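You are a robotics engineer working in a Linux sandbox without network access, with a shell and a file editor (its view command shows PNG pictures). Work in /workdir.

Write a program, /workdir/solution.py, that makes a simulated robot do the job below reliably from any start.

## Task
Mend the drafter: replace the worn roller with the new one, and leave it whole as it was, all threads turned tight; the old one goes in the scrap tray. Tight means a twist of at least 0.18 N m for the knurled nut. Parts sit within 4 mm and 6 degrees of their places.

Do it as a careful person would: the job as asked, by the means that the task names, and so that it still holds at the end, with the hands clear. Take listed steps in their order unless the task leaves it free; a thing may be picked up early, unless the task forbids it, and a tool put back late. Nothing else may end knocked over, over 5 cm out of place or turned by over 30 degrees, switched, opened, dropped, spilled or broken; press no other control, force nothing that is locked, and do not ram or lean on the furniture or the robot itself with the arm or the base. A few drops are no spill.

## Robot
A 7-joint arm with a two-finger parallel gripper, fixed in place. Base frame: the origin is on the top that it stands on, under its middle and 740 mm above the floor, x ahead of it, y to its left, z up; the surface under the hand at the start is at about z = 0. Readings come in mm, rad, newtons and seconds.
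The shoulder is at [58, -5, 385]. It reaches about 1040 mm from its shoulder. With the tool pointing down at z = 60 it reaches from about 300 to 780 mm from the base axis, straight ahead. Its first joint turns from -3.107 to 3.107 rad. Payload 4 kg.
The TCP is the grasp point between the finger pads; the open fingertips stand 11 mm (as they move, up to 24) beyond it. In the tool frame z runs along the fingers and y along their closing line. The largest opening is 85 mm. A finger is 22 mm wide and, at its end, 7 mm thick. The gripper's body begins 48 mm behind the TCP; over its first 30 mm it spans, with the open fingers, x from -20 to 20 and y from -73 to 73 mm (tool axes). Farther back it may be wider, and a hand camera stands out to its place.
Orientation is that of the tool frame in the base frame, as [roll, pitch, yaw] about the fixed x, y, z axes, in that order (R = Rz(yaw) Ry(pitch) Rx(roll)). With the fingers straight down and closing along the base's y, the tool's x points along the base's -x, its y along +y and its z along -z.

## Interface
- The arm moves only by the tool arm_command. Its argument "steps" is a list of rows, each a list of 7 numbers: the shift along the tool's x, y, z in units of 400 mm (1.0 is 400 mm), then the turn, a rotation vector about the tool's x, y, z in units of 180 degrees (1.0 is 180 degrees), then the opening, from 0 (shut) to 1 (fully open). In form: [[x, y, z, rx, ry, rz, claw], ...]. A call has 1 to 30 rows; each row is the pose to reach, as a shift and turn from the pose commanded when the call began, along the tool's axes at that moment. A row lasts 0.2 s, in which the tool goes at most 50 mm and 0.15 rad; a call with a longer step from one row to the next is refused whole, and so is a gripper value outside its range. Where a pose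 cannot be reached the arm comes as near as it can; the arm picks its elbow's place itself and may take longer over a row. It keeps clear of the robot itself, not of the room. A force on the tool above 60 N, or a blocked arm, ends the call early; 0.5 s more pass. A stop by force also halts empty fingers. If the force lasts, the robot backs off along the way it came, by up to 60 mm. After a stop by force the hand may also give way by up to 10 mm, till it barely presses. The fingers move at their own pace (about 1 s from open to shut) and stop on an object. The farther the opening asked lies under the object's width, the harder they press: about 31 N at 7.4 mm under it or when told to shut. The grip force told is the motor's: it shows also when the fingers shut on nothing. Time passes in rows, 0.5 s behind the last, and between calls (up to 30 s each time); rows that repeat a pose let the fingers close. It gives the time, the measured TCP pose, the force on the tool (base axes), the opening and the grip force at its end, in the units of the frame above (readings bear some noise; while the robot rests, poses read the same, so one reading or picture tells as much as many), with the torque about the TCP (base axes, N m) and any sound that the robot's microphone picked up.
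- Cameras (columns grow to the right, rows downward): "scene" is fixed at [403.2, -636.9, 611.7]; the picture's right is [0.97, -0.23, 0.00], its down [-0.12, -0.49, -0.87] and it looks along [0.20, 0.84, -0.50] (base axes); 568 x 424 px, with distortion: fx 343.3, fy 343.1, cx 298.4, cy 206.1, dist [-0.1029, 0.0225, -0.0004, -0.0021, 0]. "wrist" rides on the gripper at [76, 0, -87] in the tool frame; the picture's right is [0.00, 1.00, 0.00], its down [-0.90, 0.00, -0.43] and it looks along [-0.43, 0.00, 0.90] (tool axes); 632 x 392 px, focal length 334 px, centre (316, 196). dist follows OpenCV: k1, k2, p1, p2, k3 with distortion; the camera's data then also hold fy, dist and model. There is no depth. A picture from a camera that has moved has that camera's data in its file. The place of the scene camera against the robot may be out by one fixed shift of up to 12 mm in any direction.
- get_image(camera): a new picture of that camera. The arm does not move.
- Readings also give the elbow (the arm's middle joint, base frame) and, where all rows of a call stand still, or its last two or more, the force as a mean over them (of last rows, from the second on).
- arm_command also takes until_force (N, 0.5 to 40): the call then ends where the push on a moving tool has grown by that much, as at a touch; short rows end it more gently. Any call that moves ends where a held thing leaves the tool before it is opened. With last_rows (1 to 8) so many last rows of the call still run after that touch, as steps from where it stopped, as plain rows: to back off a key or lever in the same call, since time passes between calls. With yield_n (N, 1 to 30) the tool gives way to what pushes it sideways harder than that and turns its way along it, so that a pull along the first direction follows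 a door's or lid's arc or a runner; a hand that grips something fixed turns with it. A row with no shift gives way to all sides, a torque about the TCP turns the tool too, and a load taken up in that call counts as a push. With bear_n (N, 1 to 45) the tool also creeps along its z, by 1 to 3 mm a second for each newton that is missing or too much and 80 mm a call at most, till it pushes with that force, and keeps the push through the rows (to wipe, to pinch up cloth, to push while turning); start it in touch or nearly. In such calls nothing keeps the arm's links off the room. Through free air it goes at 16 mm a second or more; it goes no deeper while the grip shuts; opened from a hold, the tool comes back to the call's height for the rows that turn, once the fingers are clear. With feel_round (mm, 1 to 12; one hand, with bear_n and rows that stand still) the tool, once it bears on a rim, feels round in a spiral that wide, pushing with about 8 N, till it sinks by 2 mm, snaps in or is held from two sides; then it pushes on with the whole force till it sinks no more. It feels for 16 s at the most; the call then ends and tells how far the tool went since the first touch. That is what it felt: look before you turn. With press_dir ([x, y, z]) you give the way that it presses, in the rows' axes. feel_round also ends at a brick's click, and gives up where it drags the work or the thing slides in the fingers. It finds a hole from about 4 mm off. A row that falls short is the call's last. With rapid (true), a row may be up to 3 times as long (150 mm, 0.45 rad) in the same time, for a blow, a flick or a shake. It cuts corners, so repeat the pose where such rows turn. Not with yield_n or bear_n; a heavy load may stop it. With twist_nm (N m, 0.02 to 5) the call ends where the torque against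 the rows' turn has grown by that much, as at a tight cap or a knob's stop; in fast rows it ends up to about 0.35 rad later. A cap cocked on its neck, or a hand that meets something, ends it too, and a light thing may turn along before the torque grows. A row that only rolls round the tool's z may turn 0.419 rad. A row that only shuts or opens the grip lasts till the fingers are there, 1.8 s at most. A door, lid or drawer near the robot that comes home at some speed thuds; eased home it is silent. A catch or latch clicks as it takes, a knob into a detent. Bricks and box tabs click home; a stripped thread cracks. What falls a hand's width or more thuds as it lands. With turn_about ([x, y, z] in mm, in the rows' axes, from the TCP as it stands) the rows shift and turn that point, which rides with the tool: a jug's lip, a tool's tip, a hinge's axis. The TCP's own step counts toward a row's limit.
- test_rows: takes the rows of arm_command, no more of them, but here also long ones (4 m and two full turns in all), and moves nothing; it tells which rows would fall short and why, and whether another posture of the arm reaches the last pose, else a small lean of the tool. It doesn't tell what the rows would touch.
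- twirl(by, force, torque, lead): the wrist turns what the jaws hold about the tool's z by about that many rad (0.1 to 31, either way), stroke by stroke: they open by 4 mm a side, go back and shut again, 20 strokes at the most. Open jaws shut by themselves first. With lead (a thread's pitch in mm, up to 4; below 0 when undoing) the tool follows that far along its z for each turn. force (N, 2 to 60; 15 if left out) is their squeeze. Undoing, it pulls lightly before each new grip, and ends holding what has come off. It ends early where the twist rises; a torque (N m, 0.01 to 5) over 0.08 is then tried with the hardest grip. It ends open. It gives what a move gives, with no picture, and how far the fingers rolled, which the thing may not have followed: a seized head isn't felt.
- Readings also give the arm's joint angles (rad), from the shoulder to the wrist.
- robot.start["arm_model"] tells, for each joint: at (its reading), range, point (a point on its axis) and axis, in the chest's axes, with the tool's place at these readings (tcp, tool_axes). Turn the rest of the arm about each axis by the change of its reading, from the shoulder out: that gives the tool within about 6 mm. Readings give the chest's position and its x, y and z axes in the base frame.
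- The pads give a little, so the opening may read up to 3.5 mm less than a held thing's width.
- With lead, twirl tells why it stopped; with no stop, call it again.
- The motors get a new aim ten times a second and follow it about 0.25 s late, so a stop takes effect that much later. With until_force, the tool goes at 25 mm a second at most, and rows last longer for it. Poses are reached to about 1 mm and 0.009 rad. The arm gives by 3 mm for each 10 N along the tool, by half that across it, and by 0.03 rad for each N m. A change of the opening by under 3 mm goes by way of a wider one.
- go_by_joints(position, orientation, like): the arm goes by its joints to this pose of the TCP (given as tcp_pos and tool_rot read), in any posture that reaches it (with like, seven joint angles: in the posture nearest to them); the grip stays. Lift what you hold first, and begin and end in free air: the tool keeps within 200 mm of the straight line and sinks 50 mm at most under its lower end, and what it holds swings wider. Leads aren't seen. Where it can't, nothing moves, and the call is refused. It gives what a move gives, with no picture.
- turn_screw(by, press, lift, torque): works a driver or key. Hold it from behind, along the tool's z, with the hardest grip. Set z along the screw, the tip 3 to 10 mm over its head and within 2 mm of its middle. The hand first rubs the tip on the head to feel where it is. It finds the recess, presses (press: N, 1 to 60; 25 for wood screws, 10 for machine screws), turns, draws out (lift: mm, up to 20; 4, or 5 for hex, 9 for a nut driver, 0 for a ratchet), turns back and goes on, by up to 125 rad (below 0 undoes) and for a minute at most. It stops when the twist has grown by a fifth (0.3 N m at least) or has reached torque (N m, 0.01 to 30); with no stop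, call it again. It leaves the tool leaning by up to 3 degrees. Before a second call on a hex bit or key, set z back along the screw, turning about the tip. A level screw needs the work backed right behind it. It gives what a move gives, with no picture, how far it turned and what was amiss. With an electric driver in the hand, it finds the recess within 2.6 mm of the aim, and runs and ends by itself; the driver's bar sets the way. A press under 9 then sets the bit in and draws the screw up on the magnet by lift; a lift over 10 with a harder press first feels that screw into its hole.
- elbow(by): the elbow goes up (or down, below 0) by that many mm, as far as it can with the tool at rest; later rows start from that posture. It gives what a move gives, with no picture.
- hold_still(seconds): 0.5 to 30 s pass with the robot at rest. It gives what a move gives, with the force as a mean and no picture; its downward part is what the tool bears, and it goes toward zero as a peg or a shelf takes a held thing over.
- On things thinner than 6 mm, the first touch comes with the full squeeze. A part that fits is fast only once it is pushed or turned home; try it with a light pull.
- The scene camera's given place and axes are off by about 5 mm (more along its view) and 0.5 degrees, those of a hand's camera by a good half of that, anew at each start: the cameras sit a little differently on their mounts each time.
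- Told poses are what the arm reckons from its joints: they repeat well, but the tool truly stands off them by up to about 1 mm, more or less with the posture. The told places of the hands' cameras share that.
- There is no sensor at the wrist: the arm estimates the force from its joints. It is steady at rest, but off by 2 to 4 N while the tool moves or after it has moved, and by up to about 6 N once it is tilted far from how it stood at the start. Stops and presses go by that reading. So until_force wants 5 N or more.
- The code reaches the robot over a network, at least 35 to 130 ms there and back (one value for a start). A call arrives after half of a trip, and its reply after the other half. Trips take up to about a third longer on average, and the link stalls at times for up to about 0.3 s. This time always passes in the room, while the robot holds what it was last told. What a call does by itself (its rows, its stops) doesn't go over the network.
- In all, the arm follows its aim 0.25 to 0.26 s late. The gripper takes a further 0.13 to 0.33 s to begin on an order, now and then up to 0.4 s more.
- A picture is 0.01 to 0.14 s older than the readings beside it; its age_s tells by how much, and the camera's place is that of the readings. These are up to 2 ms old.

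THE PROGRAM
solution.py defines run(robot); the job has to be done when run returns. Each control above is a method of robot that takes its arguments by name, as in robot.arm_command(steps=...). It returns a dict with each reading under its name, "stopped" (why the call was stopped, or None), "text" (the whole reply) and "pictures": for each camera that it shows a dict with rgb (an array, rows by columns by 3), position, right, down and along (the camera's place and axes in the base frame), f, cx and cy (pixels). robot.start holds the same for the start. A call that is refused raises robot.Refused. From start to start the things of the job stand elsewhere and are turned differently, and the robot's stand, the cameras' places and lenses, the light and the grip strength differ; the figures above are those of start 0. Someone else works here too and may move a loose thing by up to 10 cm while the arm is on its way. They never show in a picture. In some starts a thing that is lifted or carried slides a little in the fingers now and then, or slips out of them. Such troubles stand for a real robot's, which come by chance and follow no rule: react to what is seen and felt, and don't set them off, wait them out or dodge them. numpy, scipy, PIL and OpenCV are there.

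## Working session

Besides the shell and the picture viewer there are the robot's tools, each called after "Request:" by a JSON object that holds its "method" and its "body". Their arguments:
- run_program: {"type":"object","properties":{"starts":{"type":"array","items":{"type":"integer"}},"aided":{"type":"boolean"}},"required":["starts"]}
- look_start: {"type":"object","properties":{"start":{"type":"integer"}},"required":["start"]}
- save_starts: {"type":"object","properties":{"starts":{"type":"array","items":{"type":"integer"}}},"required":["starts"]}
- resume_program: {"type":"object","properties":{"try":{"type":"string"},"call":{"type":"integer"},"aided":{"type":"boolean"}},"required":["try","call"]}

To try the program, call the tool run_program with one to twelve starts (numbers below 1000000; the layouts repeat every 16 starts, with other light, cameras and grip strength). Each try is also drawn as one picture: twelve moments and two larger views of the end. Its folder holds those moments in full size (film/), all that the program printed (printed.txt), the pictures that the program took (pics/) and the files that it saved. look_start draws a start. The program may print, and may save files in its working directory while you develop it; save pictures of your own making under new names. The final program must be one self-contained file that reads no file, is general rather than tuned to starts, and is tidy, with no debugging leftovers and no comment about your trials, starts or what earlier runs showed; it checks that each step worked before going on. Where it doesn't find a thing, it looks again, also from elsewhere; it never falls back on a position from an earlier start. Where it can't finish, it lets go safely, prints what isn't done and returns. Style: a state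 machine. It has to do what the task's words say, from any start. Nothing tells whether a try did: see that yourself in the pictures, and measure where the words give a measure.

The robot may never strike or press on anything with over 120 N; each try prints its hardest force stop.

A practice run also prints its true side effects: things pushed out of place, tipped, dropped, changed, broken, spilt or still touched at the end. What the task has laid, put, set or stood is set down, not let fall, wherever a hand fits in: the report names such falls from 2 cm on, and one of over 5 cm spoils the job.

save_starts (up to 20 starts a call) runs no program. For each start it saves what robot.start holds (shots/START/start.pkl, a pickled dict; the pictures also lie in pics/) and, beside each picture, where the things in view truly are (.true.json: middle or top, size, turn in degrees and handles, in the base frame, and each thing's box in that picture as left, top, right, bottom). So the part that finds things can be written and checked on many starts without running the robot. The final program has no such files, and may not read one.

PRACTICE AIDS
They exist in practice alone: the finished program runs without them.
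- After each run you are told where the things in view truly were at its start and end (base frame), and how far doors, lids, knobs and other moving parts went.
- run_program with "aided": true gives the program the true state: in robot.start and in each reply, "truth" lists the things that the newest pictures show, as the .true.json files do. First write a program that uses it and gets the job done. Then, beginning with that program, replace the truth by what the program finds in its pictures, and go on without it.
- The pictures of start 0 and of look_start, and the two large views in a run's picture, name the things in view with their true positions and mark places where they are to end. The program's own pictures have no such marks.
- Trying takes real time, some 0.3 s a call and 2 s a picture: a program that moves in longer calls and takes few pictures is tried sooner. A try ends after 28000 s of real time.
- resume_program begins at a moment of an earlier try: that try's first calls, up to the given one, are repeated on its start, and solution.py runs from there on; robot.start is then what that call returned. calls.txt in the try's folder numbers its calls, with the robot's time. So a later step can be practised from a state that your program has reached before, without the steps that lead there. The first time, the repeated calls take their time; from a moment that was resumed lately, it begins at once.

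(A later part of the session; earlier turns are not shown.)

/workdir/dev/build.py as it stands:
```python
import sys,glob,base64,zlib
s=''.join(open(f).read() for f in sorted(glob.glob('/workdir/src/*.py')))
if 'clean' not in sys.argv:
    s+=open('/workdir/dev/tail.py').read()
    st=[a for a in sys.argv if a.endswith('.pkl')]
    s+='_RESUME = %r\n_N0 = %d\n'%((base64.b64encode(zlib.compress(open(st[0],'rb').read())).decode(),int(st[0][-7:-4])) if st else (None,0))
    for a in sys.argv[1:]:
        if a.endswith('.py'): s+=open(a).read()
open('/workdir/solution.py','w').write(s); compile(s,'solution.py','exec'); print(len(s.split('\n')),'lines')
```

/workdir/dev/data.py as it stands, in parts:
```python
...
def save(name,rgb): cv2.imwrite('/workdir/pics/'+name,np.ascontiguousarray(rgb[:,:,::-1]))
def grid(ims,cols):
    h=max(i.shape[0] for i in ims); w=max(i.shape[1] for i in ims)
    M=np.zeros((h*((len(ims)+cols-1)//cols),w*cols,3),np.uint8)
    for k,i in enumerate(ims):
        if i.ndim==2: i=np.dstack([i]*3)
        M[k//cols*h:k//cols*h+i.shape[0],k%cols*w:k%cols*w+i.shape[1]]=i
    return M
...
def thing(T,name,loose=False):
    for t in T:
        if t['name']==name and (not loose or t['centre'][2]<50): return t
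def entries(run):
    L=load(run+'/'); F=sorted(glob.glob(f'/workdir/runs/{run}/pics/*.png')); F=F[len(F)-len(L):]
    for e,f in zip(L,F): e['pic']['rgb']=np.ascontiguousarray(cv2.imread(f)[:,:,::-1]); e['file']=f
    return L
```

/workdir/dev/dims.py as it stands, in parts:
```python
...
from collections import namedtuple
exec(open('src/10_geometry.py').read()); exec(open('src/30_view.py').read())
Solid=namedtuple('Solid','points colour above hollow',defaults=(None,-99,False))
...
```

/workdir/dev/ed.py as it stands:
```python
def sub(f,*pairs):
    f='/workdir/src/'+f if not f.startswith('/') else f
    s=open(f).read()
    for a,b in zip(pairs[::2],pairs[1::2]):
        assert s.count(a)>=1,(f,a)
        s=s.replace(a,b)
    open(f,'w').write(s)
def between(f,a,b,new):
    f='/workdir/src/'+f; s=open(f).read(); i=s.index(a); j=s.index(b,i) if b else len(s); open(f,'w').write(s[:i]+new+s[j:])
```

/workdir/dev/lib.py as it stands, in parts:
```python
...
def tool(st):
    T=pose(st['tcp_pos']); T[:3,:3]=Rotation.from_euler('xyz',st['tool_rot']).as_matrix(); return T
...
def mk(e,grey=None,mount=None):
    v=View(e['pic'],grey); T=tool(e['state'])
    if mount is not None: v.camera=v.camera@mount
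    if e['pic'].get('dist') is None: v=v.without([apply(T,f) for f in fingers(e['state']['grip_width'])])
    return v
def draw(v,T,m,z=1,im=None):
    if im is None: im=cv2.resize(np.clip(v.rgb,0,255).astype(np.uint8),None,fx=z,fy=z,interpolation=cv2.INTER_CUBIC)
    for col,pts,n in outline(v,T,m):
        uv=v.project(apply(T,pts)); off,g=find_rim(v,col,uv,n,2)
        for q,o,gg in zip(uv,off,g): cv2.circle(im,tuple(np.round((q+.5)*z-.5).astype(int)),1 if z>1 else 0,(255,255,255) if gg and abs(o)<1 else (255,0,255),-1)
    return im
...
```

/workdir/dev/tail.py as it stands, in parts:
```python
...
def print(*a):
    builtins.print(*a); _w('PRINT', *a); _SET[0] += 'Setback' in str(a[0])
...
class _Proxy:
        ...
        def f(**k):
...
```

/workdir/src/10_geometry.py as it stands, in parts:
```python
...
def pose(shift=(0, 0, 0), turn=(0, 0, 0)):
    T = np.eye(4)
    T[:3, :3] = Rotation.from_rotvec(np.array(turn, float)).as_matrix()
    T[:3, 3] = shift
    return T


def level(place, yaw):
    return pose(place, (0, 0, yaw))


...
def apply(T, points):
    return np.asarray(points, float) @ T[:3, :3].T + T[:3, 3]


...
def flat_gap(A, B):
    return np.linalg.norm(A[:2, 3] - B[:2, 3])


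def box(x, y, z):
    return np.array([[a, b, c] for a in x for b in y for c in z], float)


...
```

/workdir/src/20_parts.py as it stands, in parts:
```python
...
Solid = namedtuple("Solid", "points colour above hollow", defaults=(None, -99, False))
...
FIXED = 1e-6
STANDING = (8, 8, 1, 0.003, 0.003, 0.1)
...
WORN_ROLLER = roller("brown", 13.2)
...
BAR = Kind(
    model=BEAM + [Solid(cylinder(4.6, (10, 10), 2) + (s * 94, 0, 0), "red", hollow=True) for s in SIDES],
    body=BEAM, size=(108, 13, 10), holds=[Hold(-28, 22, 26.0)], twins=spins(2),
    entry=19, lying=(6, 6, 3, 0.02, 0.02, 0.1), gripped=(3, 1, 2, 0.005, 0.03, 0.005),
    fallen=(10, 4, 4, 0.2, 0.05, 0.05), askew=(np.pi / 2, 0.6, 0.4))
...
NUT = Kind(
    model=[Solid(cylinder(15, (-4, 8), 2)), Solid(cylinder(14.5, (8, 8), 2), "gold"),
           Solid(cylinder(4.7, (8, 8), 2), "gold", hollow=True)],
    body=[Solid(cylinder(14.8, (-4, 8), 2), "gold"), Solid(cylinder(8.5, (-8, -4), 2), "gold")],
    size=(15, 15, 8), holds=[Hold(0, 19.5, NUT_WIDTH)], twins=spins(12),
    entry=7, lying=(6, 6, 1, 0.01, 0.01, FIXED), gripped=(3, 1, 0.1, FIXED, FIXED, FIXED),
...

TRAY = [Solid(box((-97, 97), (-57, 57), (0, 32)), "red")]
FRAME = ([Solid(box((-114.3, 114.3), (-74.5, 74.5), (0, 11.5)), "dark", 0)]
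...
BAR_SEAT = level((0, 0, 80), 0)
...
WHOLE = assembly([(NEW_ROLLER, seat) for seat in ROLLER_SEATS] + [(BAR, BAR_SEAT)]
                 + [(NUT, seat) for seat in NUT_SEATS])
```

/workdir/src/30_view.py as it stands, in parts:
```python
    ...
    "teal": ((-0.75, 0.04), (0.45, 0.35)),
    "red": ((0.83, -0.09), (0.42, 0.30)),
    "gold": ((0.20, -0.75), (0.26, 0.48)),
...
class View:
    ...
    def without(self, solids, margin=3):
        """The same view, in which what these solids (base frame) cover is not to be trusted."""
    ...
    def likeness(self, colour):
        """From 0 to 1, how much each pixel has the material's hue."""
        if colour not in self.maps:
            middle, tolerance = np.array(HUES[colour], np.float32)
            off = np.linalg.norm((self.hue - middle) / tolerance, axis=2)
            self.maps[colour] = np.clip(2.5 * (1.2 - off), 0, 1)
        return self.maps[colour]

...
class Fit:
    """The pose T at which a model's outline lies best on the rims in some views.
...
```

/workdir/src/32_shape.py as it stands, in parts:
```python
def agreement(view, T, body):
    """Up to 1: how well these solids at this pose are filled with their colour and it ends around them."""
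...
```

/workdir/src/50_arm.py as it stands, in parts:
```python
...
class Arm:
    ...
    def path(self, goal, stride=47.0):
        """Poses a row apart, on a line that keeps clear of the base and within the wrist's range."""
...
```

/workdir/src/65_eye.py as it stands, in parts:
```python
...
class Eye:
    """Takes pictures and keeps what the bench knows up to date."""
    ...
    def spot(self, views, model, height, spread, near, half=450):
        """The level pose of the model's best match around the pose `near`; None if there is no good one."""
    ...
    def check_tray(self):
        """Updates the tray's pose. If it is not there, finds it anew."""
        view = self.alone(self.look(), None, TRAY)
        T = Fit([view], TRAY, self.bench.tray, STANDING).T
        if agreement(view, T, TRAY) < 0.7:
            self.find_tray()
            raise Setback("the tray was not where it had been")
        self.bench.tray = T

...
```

```bash
cd /workdir && cat > /tmp/a.py <<'E'
import sys; sys.path.insert(0,'/workdir/dev')
from lib import *
ims=[]
for run in ['016_start0','016_start5','016_start1','016_start2','016_start13']:
    L=entries(run); seen=False
    for e in L:
        if not e['parts'] or e['cam']!='wrist' or e['stand'] is None: continue
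        tl=tool(e['state']); z=tl[2,3]
        if z>300: continue
        if e['held']=='worn roller' and not seen:
            seen=True
            v=mk(e,e['grey'],e['mount']); t=thing(e['truth'],'scrap tray')
            G=level((*t['centre'][:2],-1),np.radians(t['yaw']+(90 if t['size'][0]<t['size'][1] else 0)))
            vv=v.without([apply(tl@e['grip'],s.points) for s in WORN_ROLLER.model]); f=Fit([vv],TRAY,G,STANDING)
            m=(v.hue[...,0]>0.5)&(vv.clear>0); print(run,'tray hue',np.percentile(v.hue[...,0][m],(5,25,50,75,95)),np.percentile(v.hue[...,1][m],(5,50,95)),f.quality)
            if len(ims)<4: ims+=[draw(vv,f.T,TRAY),(v.likeness('red')*255).astype(np.uint8)]
        if e['held'] or e['state']['grip_width']>60: continue
        for n,pl,T,seat in e['parts']:
            if pl=='PARKED' and 'nut' in n and flat_gap(T,tl)<20:
                v=mk(e,e['grey'],e['mount']); tr=min([x for x in e['truth'] if 'centre' in x],key=lambda x:np.linalg.norm(np.array(x['centre'])-T[:3,3]))
                if z<100: print('  ',n,'z%.0f'%z,'prior',T[:3,3]-tr['centre'],*[Fit([v],NUT.model,T,(6,6,s,.01,.01,FIXED),24).T[:3,3]-tr['centre'] for s in (0.1,1)],tr['centre'][2])
            if pl=='PARKED' and 'arm' in n and flat_gap(T,tl)<40 and z<100:
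                v=mk(e,e['grey'],e['mount']); m=(v.hue[...,0]>0.5)&(v.clear>0); print(run,'bar hue',np.percentile(v.hue[...,0][m],(5,25,50,75,95)),np.percentile(v.hue[...,1][m],(5,50,95)))
save('a.png',grid(ims,2))
E
python3 /tmp/a.py
```

```text
016_start0 tray hue [0.6  0.7  0.78 0.83 0.98] [-0.02  0.01  0.04] 0.49206349206349204
016_start0 bar hue [0.61 0.69 0.72 0.75 0.78] [-0.18 -0.14 -0.08]
   near nut z65 prior [ 1.42 -0.54  1.51] [ 1.34 -0.43  1.51] [ 1.17 -0.53  1.18] 8.0
   far nut z65 prior [ 1.87 -1.41  1.68] [ 1.73 -1.16  1.67] [ 1.47 -1.03  1.23] 8.0
016_start5 tray hue [0.57 0.65 0.76 0.81 0.87] [-0.03 -0.    0.03] 0.6851851851851852
016_start5 bar hue [0.56 0.63 0.69 0.72 0.75] [-0.17 -0.13 -0.05]
   near nut z65 prior [1.64 0.81 1.89] [1.26 0.67 1.89] [1.26 0.75 2.06] 8.0
   far nut z67 prior [3.1  0.65 2.78] [3.35 0.49 2.77] [3.26 0.49 2.65] 8.0
016_start1 tray hue [0.54 0.61 0.67 0.74 0.87] [-0.03  0.01  0.05] 0.5081967213114754
016_start1 bar hue [0.61 0.7  0.72 0.74 0.77] [-0.18 -0.15 -0.09]
   near nut z65 prior [ 0.99 -2.71  1.62] [ 1.47 -2.59  1.61] [ 1.36 -2.58  1.41] 8.0
   far nut z65 prior [-0.2  -3.26  1.49] [ 0.12 -3.65  1.48] [ 0.11 -3.44  1.13] 8.0
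016_start2 tray hue [0.63 0.71 0.87 0.97 1.15] [-0.03  0.02  0.07] 0.5245901639344263
016_start2 bar hue [0.65 0.74 0.77 0.79 0.82] [-0.22 -0.15 -0.09]
   near nut z65 prior [1.03 0.48 0.67] [1.27 0.33 0.66] [1.01 0.33 0.23] 8.0
   far nut z65 prior [0.54 1.24 1.37] [0.83 1.73 1.36] [0.34 1.42 0.39] 8.0
016_start13 tray hue [0.56 0.64 0.75 0.84 0.99] [0.   0.04 0.07] 0.5
016_start13 bar hue [0.52 0.62 0.7  0.73 0.8 ] [-0.15 -0.11 -0.01]
   near nut z64 prior [ 0.36 -0.59  1.13] [ 0.67 -0.74  1.12] [ 0.52 -0.74  0.84] 8.0
   far nut z65 prior [-0.72 -1.49  1.89] [-1.16 -2.17  1.88] [-1.16 -1.98  1.56] 8.0
```

View /workdir/pics/a.png

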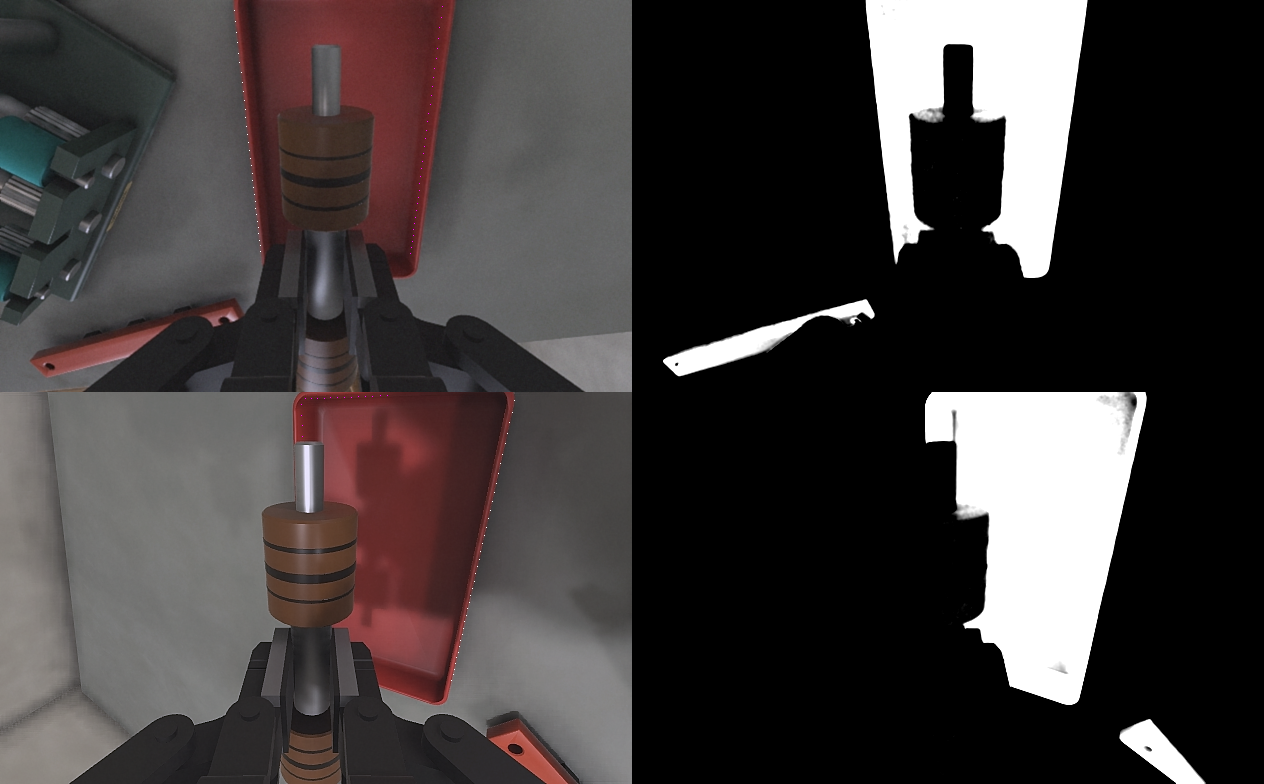

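```bash
cd /workdir && python3 - <<'E'
import sys; sys.path.insert(0,'dev')
from ed import *
sub('20_parts.py','TRAY = [Solid(box((-97, 97), (-57, 57), (0, 32)), "red")]','TRAY = [Solid(np.vstack([box((-100, 100), (-60, 60), [32]), box((-94, 94), (-54, 54), [0])]), "red")]')
sub('30_view.py','"red": ((0.83, -0.09), (0.42, 0.30))','"red": ((0.80, -0.07), (0.38, 0.27))')
E
cat > /tmp/a.py <<'E'
import sys; sys.path.insert(0,'/workdir/dev')
from lib import *
class B: room=None; parts=[]
eye=Eye(None,None,B())
for run in ['016_start0','016_start5','016_start1','016_start2','016_start13']+[f'017_start{s}' for s in (3,4,6,7,8,9,10,11,12)]:
    L=entries(run); out=[]
    W=[e for e in L[:6] if e['cam']=='wrist' and e['state']['tcp_pos'][2]>300][-3:]; last=L[-1]
    V=[mk(e,last['grey'],last['mount']) for e in W]
    t=[thing(e['truth'],'scrap tray') for e in L if thing(e['truth'],'scrap tray')][0]
    S=last['stand']; bar=[apply(S@BAR_SEAT,s.points) for s in BAR.model]
    T=eye.spot([v.without(bar) for v in V],TRAY,0.0,STANDING,S)
    s2=eye.spot(V[:1],WHOLE,0.0,STANDING,S,400)
    out.append(('stand',(s2-S)[:3,3].round(1),'tray',None if T is None else (T[:2,3]-t['centre'][:2]).round(1)))
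    for e in L:
        if e['held']=='worn roller' and e['state']['tcp_pos'][2]<200 and T is not None:
            v=mk(e,e['grey'],e['mount']).without([apply(tool(e['state'])@e['grip'],s.points) for s in WORN_ROLLER.model]); f=Fit([v],TRAY,T,STANDING)
            out.append(('%.2f q%.2f'%(agreement(v,f.T,TRAY),f.quality),(f.T[:2,3]-t['centre'][:2]).round(1),['%.2f'%agreement(v,Fit([v],TRAY,T@pose(d),STANDING).T,TRAY) for d in ((30,0,0),(-30,0,0),(60,0,0),(0,25,0))])); break
    print(run,*out)
E
python3 /tmp/a.py; python3 dev/build.py
```

```text
016_start0 ('stand', array([-0.2,  0.5, -0.7]), 'tray', array([-1., -2.])) ('0.98 q1.00', array([ 0.9, -2.2]), ['0.95', '0.70', '0.85', '0.16'])
016_start5 ('stand', array([ 0.2, -0. , -0.4]), 'tray', array([ 2.7, -2.1])) ('0.98 q1.00', array([ 2.1, -0.6]), ['0.83', '0.61', '0.72', '0.16'])
016_start1 ('stand', array([-0.3, -0.8,  0.2]), 'tray', array([-2.4, -5.6])) ('0.97 q0.98', array([-0.4, -5.8]), ['0.70', '0.95', '0.66', '0.23'])
016_start2 ('stand', array([-0.2, -0.3,  0.8]), 'tray', array([-1.4, -1.5])) ('0.94 q0.97', array([-0.2, -0.2]), ['0.65', '0.94', '0.64', '0.20'])
016_start13 ('stand', array([-0.2, -0.5, -0.3]), 'tray', array([-3.4, -2.1])) ('0.97 q1.00', array([-0.7, -2.1]), ['0.68', '0.95', '0.66', '0.24'])
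017_start3 ('stand', array([ 0.7, -1. , -0.1]), 'tray', array([ 3.9, -3.6]))
017_start4 ('stand', array([-0.3, -1.4,  0.1]), 'tray', array([-1.1, -4.4]))
017_start6 ('stand', array([-0.1,  0.5,  0.1]), 'tray', array([0.3, 2.5]))
017_start7 ('stand', array([ 1.5, -3.6,  0.1]), 'tray', array([ -1.3, -11.1]))
017_start8 ('stand', array([ 0.6, -0.8, -0.2]), 'tray', array([ 1.8, -4. ]))
017_start9 ('stand', array([ 0.1,  0.2, -0.3]), 'tray', array([-0.1, -0.9]))
017_start10 ('stand', array([-0.9,  0.5, -0.4]), 'tray', array([-3. ,  0.6]))
017_start11 ('stand', array([-0.7, -0.3,  0.2]), 'tray', array([-2.6,  0.2]))
017_start12 ('stand', array([-0.5,  0.1, -0.9]), 'tray', array([-2.7,  1.6]))
1595 lines
```

```bash
cd /workdir && python3 - <<'E'
import sys; sys.path.insert(0,'dev')
from ed import *
sub('65_eye.py','self.bench.tray, STANDING).T\n        if agreement(view, T, TRAY) < 0.7','self.bench.tray, STANDING, 24).T\n        if agreement(view, T, TRAY) < 0.8')
E
python3 dev/build.py
```

```text
1595 lines
```

Request:
{"method": "run_program", "body": {"starts": [28,8,13,58,60,56,57,59,61,62,63,68], "aided": true}}

```text
start 28: the program ran to its end; ended at 499 s after 292 calls; force stops 0; side effects: none; picture: runs/018_start28/film.png
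truly, at the start (base frame, mm): drafter stand middle [550.0, 111.0, 49.0], turned -4.0 degrees; roller middle [500.0, 114.0, 62.0], turned -4.0 degrees; roller middle [310.0, 49.0, 23.0], turned 99.0 degrees; roller middle [599.0, 107.0, 62.0], turned -4.0 degrees; weighting arm middle [550.0, 111.0, 80.0], turned -4.0 degrees; knurled nut middle [456.0, 117.0, 98.0], turned -4.0 degrees; knurled nut middle [643.0, 104.0, 98.0], turned -4.0 degrees; worn roller middle [550.0, 111.0, 62.0], turned -4.0 degrees; draft scrap top [822.0, 124.0, 4.0], turned -2.0 degrees; spare roller board middle [307.0, 133.0, 17.0], turned -16.0 degrees
truly, at the end (base frame, mm): drafter stand middle [550.0, 111.0, 49.0], turned -4.0 degrees; roller middle [500.0, 114.0, 62.0], turned -4.0 degrees; roller middle [314.0, 14.0, 23.0], turned 102.0 degrees; roller middle [599.0, 107.0, 62.0], turned -4.0 degrees; weighting arm middle [495.0, -28.0, 10.0], turned -9.0 degrees; knurled nut middle [423.0, -88.0, 8.0], turned 117.0 degrees; knurled nut middle [711.0, -14.0, 8.0], turned 142.0 degrees; worn roller middle [807.0, 122.0, 18.0], turned -3.0 degrees; draft scrap top [822.0, 124.0, 4.0], turned -2.0 degrees; spare roller board middle [311.0, 96.0, 17.0], turned -16.0 degrees
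Setback (fit the new roller): something is in the way of the fingers at the new roller
Setback (fit the new roller): something is in the way of the fingers at the new roller
Setback (fit the new roller): something is in the way of the fingers at the new roller
Setback (fit the new roller): something is in the way of the fingers at the new roller
Setback (fit the new roller): something is in the way of the fingers at the new roller
Setback (fit the new roller): something is in the way of the fingers at the new roller
Setback (fit the new roller): something is in the way of the fingers at the new roller
Setback (fit the new roller): something is in the way of the fingers at the new roller
Setback (fit the new roller): something is in the way of the fingers at the new roller
Not done: could not fit the new roller, nor do the steps after it.
The roller is in its place on the stand.
The worn roller is in the tray.
The roller is in its place on the stand.
The weighting arm is lying ready on the bench.
The near nut is lying ready on the bench.
The far nut is lying ready on the bench.
The new roller is lying ready on the bench.

start 8: the program ran to its end; ended at 773 s after 455 calls; force stops 0; side effects: draft nut on the floor; picture: runs/018_start8/film.png
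truly, at the start (base frame, mm): drafter stand middle [315.0, 399.0, 49.0], turned 34.0 degrees; roller middle [273.0, 371.0, 62.0], turned 34.0 degrees; roller middle [108.0, 434.0, 18.0], turned 140.0 degrees; roller middle [356.0, 427.0, 62.0], turned 34.0 degrees; weighting arm middle [315.0, 399.0, 80.0], turned 34.0 degrees; knurled nut middle [237.0, 346.0, 98.0], turned 34.0 degrees; knurled nut middle [393.0, 451.0, 98.0], turned 34.0 degrees; worn roller middle [315.0, 399.0, 62.0], turned 34.0 degrees; draft scrap top [486.0, 631.0, 4.0], turned -134.0 degrees; spare roller board middle [88.0, 326.0, 17.0], turned 56.0 degrees; drafter leaflet middle [93.0, 724.0, 133.0], turned 54.0 degrees
truly, at the end (base frame, mm): drafter stand middle [315.0, 399.0, 49.0], turned 34.0 degrees; roller middle [273.0, 371.0, 62.0], turned 34.0 degrees; roller middle [108.0, 434.0, 18.0], turned 140.0 degrees; roller middle [356.0, 427.0, 62.0], turned 34.0 degrees; weighting arm middle [315.0, 399.0, 80.0], turned 34.0 degrees; knurled nut middle [262.0, 213.0, 8.0], turned 162.0 degrees; knurled nut middle [731.0, 336.0, -732.0], turned -123.0 degrees; worn roller middle [315.0, 399.0, 62.0], turned 34.0 degrees; draft scrap top [486.0, 631.0, 4.0], turned -134.0 degrees
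Setback (set aside the far nut): the far nut is not between the fingers
Setback (find the far nut): the far nut is nowhere to be seen
Setback (find the far nut): the far nut is nowhere to be seen
Setback (find the far nut): the far nut is nowhere to be seen
Setback (find the far nut): the far nut is nowhere to be seen
Setback (find the far nut): the far nut is nowhere to be seen
Setback (find the far nut): the far nut is nowhere to be seen
Setback (find the far nut): the far nut is nowhere to be seen
Setback (find the far nut): the far nut is nowhere to be seen
Setback (find the far nut): the far nut is nowhere to be seen
DEV ABORT

start 13: the program ran to its end; ended at 934 s after 526 calls; force stops 0; side effects: none; picture: runs/018_start13/film.png
truly, at the start (base frame, mm): drafter stand middle [590.0, -14.0, 49.0], turned -20.0 degrees; roller middle [543.0, 3.0, 62.0], turned -20.0 degrees; roller middle [359.0, -46.0, 20.0], turned 27.0 degrees; roller middle [637.0, -31.0, 62.0], turned -20.0 degrees; weighting arm middle [590.0, -14.0, 80.0], turned -20.0 degrees; knurled nut middle [502.0, 18.0, 98.0], turned -20.0 degrees; knurled nut middle [679.0, -45.0, 98.0], turned -20.0 degrees; worn roller middle [590.0, -14.0, 62.0], turned -20.0 degrees; draft scrap top [846.0, 28.0, 4.0], turned 0.0 degrees
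truly, at the end (base frame, mm): drafter stand middle [590.0, -14.0, 49.0], turned -20.0 degrees; roller middle [543.0, 3.0, 62.0], turned -20.0 degrees; roller middle [590.0, -13.0, 62.0], turned 160.0 degrees; roller middle [637.0, -31.0, 62.0], turned -20.0 degrees; weighting arm middle [591.0, -14.0, 80.0], turned -20.0 degrees; knurled nut middle [502.0, 18.0, 98.0], turned 148.0 degrees; knurled nut middle [679.0, -45.0, 98.0], turned -161.0 degrees; worn roller middle [828.0, 27.0, 18.0], turned 0.0 degrees; draft scrap top [846.0, 28.0, 4.0], turned 0.0 degrees; drafter leaflet middle [562.0, 306.0, 133.0], turned 7.0 degrees
The near nut bore a twist of 0.41 N m.
The far nut bore a twist of 0.44 N m.
Done: the new roller is in, both nuts are tight and the worn roller is in the tray.

start 58: the program ran to its end; ended at 993 s after 539 calls; force stops 0; side effects: none; picture: runs/018_start58/film.png
truly, at the start (base frame, mm): drafter stand middle [74.0, -568.0, 49.0], turned -72.0 degrees; roller middle [58.0, -521.0, 62.0], turned -72.0 degrees; roller middle [123.0, -271.0, 23.0], turned -179.0 degrees; roller middle [90.0, -616.0, 62.0], turned -72.0 degrees; weighting arm middle [74.0, -568.0, 80.0], turned -72.0 degrees; knurled nut middle [45.0, -479.0, 98.0], turned -72.0 degrees; knurled nut middle [104.0, -657.0, 98.0], turned -72.0 degrees; worn roller middle [74.0, -568.0, 62.0], turned -72.0 degrees; draft scrap top [172.0, -820.0, 4.0], turned -61.0 degrees; drafter leaflet middle [429.0, -576.0, 133.0], turned -87.0 degrees; spare roller board middle [165.0, -292.0, 17.0], turned -87.0 degrees
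truly, at the end (base frame, mm): drafter stand middle [74.0, -568.0, 49.0], turned -72.0 degrees; roller middle [58.0, -521.0, 62.0], turned -72.0 degrees; roller middle [74.0, -569.0, 62.0], turned 108.0 degrees; roller middle [90.0, -616.0, 62.0], turned -72.0 degrees; weighting arm middle [74.0, -569.0, 80.0], turned -72.0 degrees; knurled nut middle [45.0, -479.0, 98.0], turned 85.0 degrees; knurled nut middle [104.0, -658.0, 98.0], turned 151.0 degrees; worn roller middle [166.0, -806.0, 18.0], turned -61.0 degrees; scrap tray middle [172.0, -820.0, 16.0], turned -61.0 degrees; drafter leaflet middle [429.0, -576.0, 133.0], turned -87.0 degrees
Setback (fit the new roller): something is in the way of the fingers at the new roller
The near nut bore a twist of 0.29 N m.
The far nut bore a twist of 0.45 N m.
Setback (inspect the work): a move ended early: out of reach
Setback (inspect the work): a move ended early: out of reach
Setback (inspect the work): a move ended early: out of reach
Setback (inspect the work): a move ended early: out of reach
Setback (inspect the work): a move ended early: out of reach
Setback (inspect the work): a move ended early: out of reach
Setback (inspect the work): a move ended early: out of reach
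Setback (inspect the work): a move ended early: out of reach
Setback (inspect the work): a move ended early: out of reach
DEV ABORT

start 60: the program ran to its end; ended at 998 s after 593 calls; force stops 0; side effects: none; picture: runs/018_start60/film.png
truly, at the start (base frame, mm): drafter stand middle [550.0, 110.0, 49.0], turned -4.0 degrees; roller middle [500.0, 114.0, 62.0], turned -4.0 degrees; roller middle [310.0, 49.0, 23.0], turned 99.0 degrees; roller middle [599.0, 107.0, 62.0], turned -4.0 degrees; weighting arm middle [550.0, 110.0, 80.0], turned -4.0 degrees; knurled nut middle [456.0, 117.0, 98.0], turned -4.0 degrees; knurled nut middle [643.0, 104.0, 98.0], turned -4.0 degrees; worn roller middle [550.0, 110.0, 62.0], turned -4.0 degrees; draft scrap top [822.0, 123.0, 4.0], turned -2.0 degrees; spare roller board middle [307.0, 132.0, 17.0], turned -16.0 degrees; drafter leaflet middle [553.0, 404.0, 133.0], turned 9.0 degrees; scrap tray middle [822.0, 123.0, 16.0], turned -2.0 degrees
truly, at the end (base frame, mm): drafter stand middle [550.0, 110.0, 49.0], turned -4.0 degrees; roller middle [500.0, 113.0, 62.0], turned -4.0 degrees; roller middle [549.0, 110.0, 62.0], turned 176.0 degrees; roller middle [599.0, 107.0, 62.0], turned -4.0 degrees; weighting arm middle [549.0, 109.0, 80.0], turned -4.0 degrees; knurled nut middle [456.0, 116.0, 98.0], turned -178.0 degrees; knurled nut middle [643.0, 104.0, 98.0], turned -124.0 degrees; worn roller middle [805.0, 123.0, 18.0], turned -2.0 degrees; draft scrap top [822.0, 123.0, 4.0], turned -2.0 degrees; scrap tray middle [822.0, 123.0, 16.0], turned -2.0 degrees; drafter leaflet middle [553.0, 404.0, 133.0], turned 9.0 degrees
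Setback (scrap the worn roller): the worn roller is not where it should be
The worn roller is in the tray.
Setback (fit the new roller): something is in the way of the fingers at the new roller
Setback (fit the new roller): something is in the way of the fingers at the new roller
Setback (fit the new roller): something is in the way of the fingers at the new roller
Setback (fit the new roller): something is in the way of the fingers at the new roller
Setback (fit the new roller): something is in the way of the fingers at the new roller
The near nut bore a twist of 0.37 N m.
The far nut bore a twist of 0.38 N m.
Setback (inspect the work): the worn roller is not where it should be
The worn roller is in the tray.
Setback (inspect the work): the worn roller is not where it should be
The worn roller is in the tray.
Setback (inspect the work): the worn roller is not where it should be
The worn roller is in the tray.
Setback (inspect the work): the worn roller is not where it should be
DEV ABORT

start 56: the program ran to its end; ended at 190 s after 111 calls; force stops 0; side effects: none; picture: runs/018_start56/film.png
truly, at the start (base frame, mm): drafter stand middle [315.0, 399.0, 49.0], turned 34.0 degrees; roller middle [273.0, 371.0, 62.0], turned 34.0 degrees; roller middle [108.0, 434.0, 18.0], turned 140.0 degrees; roller middle [356.0, 427.0, 62.0], turned 34.0 degrees; weighting arm middle [315.0, 399.0, 80.0], turned 34.0 degrees; knurled nut middle [237.0, 346.0, 98.0], turned 34.0 degrees; knurled nut middle [393.0, 451.0, 98.0], turned 34.0 degrees; worn roller middle [315.0, 399.0, 62.0], turned 34.0 degrees; draft scrap top [486.0, 631.0, 4.0], turned -134.0 degrees; spare roller board middle [88.0, 326.0, 17.0], turned 56.0 degrees; drafter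 leaflet middle [93.0, 724.0, 133.0], turned 54.0 degrees
truly, at the end (base frame, mm): drafter stand middle [315.0, 399.0, 49.0], turned 34.0 degrees; roller middle [273.0, 371.0, 62.0], turned 34.0 degrees; roller middle [108.0, 434.0, 18.0], turned 140.0 degrees; roller middle [356.0, 427.0, 62.0], turned 34.0 degrees; weighting arm middle [315.0, 399.0, 80.0], turned 34.0 degrees; knurled nut middle [221.0, 241.0, 8.0], turned -74.0 degrees; knurled nut middle [393.0, 451.0, 98.0], turned 34.0 degrees; worn roller middle [315.0, 399.0, 62.0], turned 34.0 degrees; draft scrap top [486.0, 631.0, 4.0], turned -134.0 degrees; spare roller board middle [88.0, 326.0, 17.0], turned 56.0 degrees
Setback (set aside the near nut): the near nut is not between the fingers
The near nut is lying or held awkwardly.
Setback (set aside the near nut): the place is out of reach
Setback (set aside the near nut): the place is out of reach
Setback (set aside the near nut): the place is out of reach
Setback (set aside the near nut): the place is out of reach
Setback (set aside the near nut): the place is out of reach
Setback (set aside the near nut): the place is out of reach
Setback (set aside the near nut): the place is out of reach
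Setback (set aside the near nut): the place is out of reach
Not done: could not set aside the near nut, nor do the steps after it.
The roller is in its place on the stand.
The worn roller is in its place on the stand.
The roller is in its place on the stand.
The weighting arm is in its place on the stand.
The near nut is lying or held awkwardly.
The far nut is in its place on the stand.
The new roller is lying ready on the bench.

start 57: the program ran to its end; ended at 987 s after 575 calls; force stops 0; side effects: none; picture: runs/018_start57/film.png
truly, at the start (base frame, mm): drafter stand middle [544.0, 97.0, 49.0], turned -38.0 degrees; roller middle [505.0, 127.0, 62.0], turned -38.0 degrees; roller middle [295.0, 227.0, 20.0], turned -159.0 degrees; roller middle [584.0, 66.0, 62.0], turned -38.0 degrees; weighting arm middle [544.0, 97.0, 80.0], turned -38.0 degrees; knurled nut middle [471.0, 155.0, 98.0], turned -38.0 degrees; knurled nut middle [618.0, 38.0, 98.0], turned -38.0 degrees; worn roller middle [544.0, 97.0, 62.0], turned -38.0 degrees; draft scrap top [799.0, 148.0, 4.0], turned 2.0 degrees; drafter leaflet middle [485.0, 432.0, 133.0], turned 3.0 degrees; spare roller board middle [262.0, 134.0, 17.0], turned -4.0 degrees
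truly, at the end (base frame, mm): drafter stand middle [544.0, 97.0, 49.0], turned -38.0 degrees; roller middle [505.0, 127.0, 62.0], turned -38.0 degrees; roller middle [545.0, 97.0, 62.0], turned 142.0 degrees; roller middle [584.0, 66.0, 62.0], turned -38.0 degrees; weighting arm middle [545.0, 97.0, 80.0], turned -38.0 degrees; knurled nut middle [470.0, 155.0, 98.0], turned 124.0 degrees; knurled nut middle [618.0, 38.0, 98.0], turned -151.0 degrees; worn roller middle [776.0, 146.0, 18.0], turned 2.0 degrees; draft scrap top [801.0, 148.0, 4.0], turned 2.0 degrees; spare roller board middle [262.0, 134.0, 17.0], turned -4.0 degrees
Setback (scrap the worn roller): the worn roller is not where it should be
The worn roller is in the tray.
Setback (fit the new roller): it stopped 9 mm over its seat
Setback (fit the new roller): it stopped 5 mm over its seat
The near nut bore a twist of 0.27 N m.
The far nut bore a twist of 0.34 N m.
Done: the new roller is in, both nuts are tight and the worn roller is in the tray.

start 59: the program ran to its end; ended at 615 s after 361 calls; force stops 0; side effects: none; picture: runs/018_start59/film.png
truly, at the start (base frame, mm): drafter stand middle [546.0, 109.0, 49.0], turned -55.0 degrees; roller middle [517.0, 150.0, 62.0], turned -55.0 degrees; roller middle [304.0, 213.0, 20.0], turned 76.0 degrees; roller middle [574.0, 68.0, 62.0], turned -55.0 degrees; weighting arm middle [546.0, 109.0, 80.0], turned -55.0 degrees; knurled nut middle [492.0, 186.0, 98.0], turned -55.0 degrees; knurled nut middle [599.0, 32.0, 98.0], turned -55.0 degrees; worn roller middle [546.0, 109.0, 62.0], turned -55.0 degrees; draft scrap top [776.0, 95.0, 4.0], turned 18.0 degrees; drafter leaflet middle [492.0, 404.0, 133.0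], turned 10.0 degrees; spare roller board middle [240.0, 133.0, 17.0], turned 2.0 degrees
truly, at the end (base frame, mm): drafter stand middle [545.0, 109.0, 49.0], turned -55.0 degrees; roller middle [517.0, 150.0, 62.0], turned -55.0 degrees; roller middle [304.0, 213.0, 20.0], turned 76.0 degrees; roller middle [574.0, 68.0, 62.0], turned -55.0 degrees; weighting arm middle [443.0, 7.0, 10.0], turned -50.0 degrees; knurled nut middle [660.0, 222.0, 8.0], turned 77.0 degrees; knurled nut middle [599.0, -79.0, 8.0], turned 72.0 degrees; worn roller middle [545.0, 109.0, 62.0], turned -55.0 degrees; draft scrap top [776.0, 95.0, 4.0], turned 18.0 degrees; drafter leaflet middle [492.0, 404.0, 133.0], turned 10.0 degrees; scrap tray middle [776.0, 95.0, 16.0], turned 18.0 degrees; spare roller board middle [240.0, 133.0, 17.0], turned 2.0 degrees
Setback (scrap the worn roller): the worn roller is not where it should be
The worn roller is in its place on the stand.
Setback (scrap the worn roller): the worn roller is not where it should be
The worn roller is in its place on the stand.
Setback (scrap the worn roller): the worn roller is not where it should be
The worn roller is in its place on the stand.
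Setback (scrap the worn roller): the worn roller is not where it should be
The worn roller is in its place on the stand.
Setback (scrap the worn roller): the worn roller is not where it should be
The worn roller is in its place on the stand.
Setback (scrap the worn roller): the worn roller is not where it should be
The worn roller is in its place on the stand.
Setback (scrap the worn roller): the worn roller is not where it should be
The worn roller is in its place on the stand.
Setback (scrap the worn roller): the worn roller is not where it should be
The worn roller is in its place on the stand.
Setback (scrap the worn roller): the worn roller is not where it should be
The worn roller is in its place on the stand.
Not done: could not scrap the worn roller, nor do the steps after it.
The roller is in its place on the stand.
The worn roller is in its place on the stand.
The roller is in its place on the stand.
The weighting arm is lying ready on the bench.
The near nut is lying ready on the bench.
The far nut is lying ready on the bench.
The new roller is lying ready on the bench.

start 61: the program ran to its end; ended at 1005 s after 566 calls; force stops 0; side effects: none; picture: runs/018_start61/film.png
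truly, at the start (base frame, mm): drafter stand middle [590.0, -14.0, 49.0], turned -20.0 degrees; roller middle [543.0, 3.0, 62.0], turned -20.0 degrees; roller middle [359.0, -46.0, 20.0], turned 27.0 degrees; roller middle [637.0, -31.0, 62.0], turned -20.0 degrees; weighting arm middle [590.0, -14.0, 80.0], turned -20.0 degrees; knurled nut middle [502.0, 18.0, 98.0], turned -20.0 degrees; knurled nut middle [679.0, -45.0, 98.0], turned -20.0 degrees; worn roller middle [590.0, -14.0, 62.0], turned -20.0 degrees; draft scrap top [846.0, 28.0, 4.0], turned 0.0 degrees; spare roller board middle [298.0, 34.0, 17.0], turned 5.0 degrees
truly, at the end (base frame, mm): drafter stand middle [591.0, -14.0, 49.0], turned -20.0 degrees; roller middle [543.0, 3.0, 62.0], turned -20.0 degrees; roller middle [591.0, -15.0, 62.0], turned 160.0 degrees; roller middle [638.0, -31.0, 62.0], turned -20.0 degrees; weighting arm middle [591.0, -14.0, 80.0], turned -20.0 degrees; knurled nut middle [502.0, 18.0, 98.0], turned -161.0 degrees; knurled nut middle [679.0, -46.0, 98.0], turned -146.0 degrees; worn roller middle [831.0, 27.0, 18.0], turned 0.0 degrees; draft scrap top [846.0, 28.0, 4.0], turned 0.0 degrees; drafter leaflet middle [562.0, 306.0, 133.0], turned 7.0 degrees
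Setback (start the thread of the near nut): the near nut is not where it should be
The near nut is lying or held awkwardly.
The near nut bore a twist of 0.28 N m.
The far nut bore a twist of 0.30 N m.
Done: the new roller is in, both nuts are tight and the worn roller is in the tray.

start 62: the program ran to its end; ended at 889 s after 494 calls; force stops 0; side effects: none; picture: runs/018_start62/film.png
truly, at the start (base frame, mm): drafter stand middle [501.0, 34.0, 49.0], turned 38.0 degrees; roller middle [462.0, 3.0, 62.0], turned 38.0 degrees; roller middle [311.0, 68.0, 14.0], turned -168.0 degrees; roller middle [540.0, 65.0, 62.0], turned 38.0 degrees; weighting arm middle [501.0, 34.0, 80.0], turned 38.0 degrees; knurled nut middle [427.0, -24.0, 98.0], turned 38.0 degrees; knurled nut middle [575.0, 92.0, 98.0], turned 38.0 degrees; worn roller middle [501.0, 34.0, 62.0], turned 38.0 degrees; draft scrap top [752.0, 126.0, 4.0], turned -8.0 degrees; drafter leaflet middle [498.0, 377.0, 133.0], turned 5.0 degrees
truly, at the end (base frame, mm): drafter stand middle [501.0, 34.0, 49.0], turned 38.0 degrees; roller middle [462.0, 3.0, 62.0], turned 38.0 degrees; roller middle [501.0, 34.0, 62.0], turned 38.0 degrees; roller middle [540.0, 65.0, 62.0], turned 38.0 degrees; weighting arm middle [502.0, 34.0, 80.0], turned 38.0 degrees; knurled nut middle [427.0, -24.0, 98.0], turned 140.0 degrees; knurled nut middle [575.0, 92.0, 98.0], turned -127.0 degrees; worn roller middle [738.0, 129.0, 18.0], turned 172.0 degrees; draft scrap top [753.0, 126.0, 4.0], turned -8.0 degrees; spare roller board middle [243.0, 81.0, 16.0], turned 12.0 degrees
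Setback (fit the new roller): something is in the way of the fingers at the new roller
The near nut bore a twist of 0.36 N m.
The far nut bore a twist of 0.41 N m.
Done: the new roller is in, both nuts are tight and the worn roller is in the tray.

start 63: the program ran to its end; ended at 926 s after 532 calls; force stops 0; side effects: none; picture: runs/018_start63/film.png
truly, at the start (base frame, mm): drafter stand middle [598.0, 129.0, 49.0], turned -19.0 degrees; roller middle [551.0, 146.0, 62.0], turned -19.0 degrees; roller middle [327.0, 230.0, 20.0], turned 82.0 degrees; roller middle [645.0, 113.0, 62.0], turned -19.0 degrees; weighting arm middle [598.0, 129.0, 80.0], turned -19.0 degrees; knurled nut middle [509.0, 160.0, 98.0], turned -19.0 degrees; knurled nut middle [687.0, 99.0, 98.0], turned -19.0 degrees; worn roller middle [598.0, 129.0, 62.0], turned -19.0 degrees; draft scrap top [841.0, 147.0, 4.0], turned 9.0 degrees; spare roller board middle [325.0, 145.0, 17.0], turned -24.0 degrees; drafter leaflet middle [562.0, 428.0, 133.0], turned -3.0 degrees
truly, at the end (base frame, mm): drafter stand middle [598.0, 129.0, 49.0], turned -19.0 degrees; roller middle [551.0, 146.0, 62.0], turned -19.0 degrees; roller middle [599.0, 129.0, 62.0], turned 161.0 degrees; roller middle [645.0, 113.0, 62.0], turned -19.0 degrees; weighting arm middle [599.0, 129.0, 80.0], turned -19.0 degrees; knurled nut middle [509.0, 160.0, 98.0], turned 58.0 degrees; knurled nut middle [687.0, 99.0, 98.0], turned -129.0 degrees; worn roller middle [821.0, 141.0, 18.0], turned 9.0 degrees; draft scrap top [842.0, 147.0, 4.0], turned 9.0 degrees; drafter leaflet middle [562.0, 428.0, 133.0], turned -3.0 degrees; spare roller board middle [325.0, 145.0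, 17.0], turned -24.0 degrees
Setback (scrap the worn roller): the worn roller is not where it should be
The worn roller is in the tray.
Setback (fit the new roller): something is in the way of the fingers at the new roller
The near nut bore a twist of 0.37 N m.
The far nut bore a twist of 0.35 N m.
Done: the new roller is in, both nuts are tight and the worn roller is in the tray.

start 68: the program ran to its end; ended at 976 s after 551 calls; force stops 0; side effects: none; picture: runs/018_start68/film.png
truly, at the start (base frame, mm): drafter stand middle [557.0, 171.0, 49.0], turned 14.0 degrees; roller middle [509.0, 159.0, 62.0], turned 14.0 degrees; roller middle [223.0, 187.0, 20.0], turned -125.0 degrees; roller middle [606.0, 183.0, 62.0], turned 14.0 degrees; weighting arm middle [557.0, 171.0, 80.0], turned 14.0 degrees; knurled nut middle [466.0, 148.0, 98.0], turned 14.0 degrees; knurled nut middle [649.0, 194.0, 98.0], turned 14.0 degrees; worn roller middle [557.0, 171.0, 62.0], turned 14.0 degrees
truly, at the end (base frame, mm): drafter stand middle [558.0, 171.0, 49.0], turned 14.0 degrees; roller middle [509.0, 159.0, 62.0], turned 14.0 degrees; roller middle [558.0, 171.0, 62.0], turned -166.0 degrees; roller middle [606.0, 183.0, 62.0], turned 14.0 degrees; weighting arm middle [558.0, 171.0, 80.0], turned 14.0 degrees; knurled nut middle [466.0, 148.0, 98.0], turned -164.0 degrees; knurled nut middle [649.0, 194.0, 98.0], turned -87.0 degrees; worn roller middle [826.0, 129.0, 18.0], turned -14.0 degrees; draft scrap top [815.0, 135.0, 4.0], turned -14.0 degrees; drafter leaflet middle [548.0, 409.0, 133.0], turned 5.0 degrees; spare roller board middle [296.0, 138.0, 17.0], turned 9.0 degrees
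Setback (fit the weighting arm): the weighting arm is not where it should be
The weighting arm is lying or held awkwardly.
The near nut bore a twist of 0.37 N m.
The far nut bore a twist of 0.40 N m.
Done: the new roller is in, both nuts are tight and the worn roller is in the tray.
```

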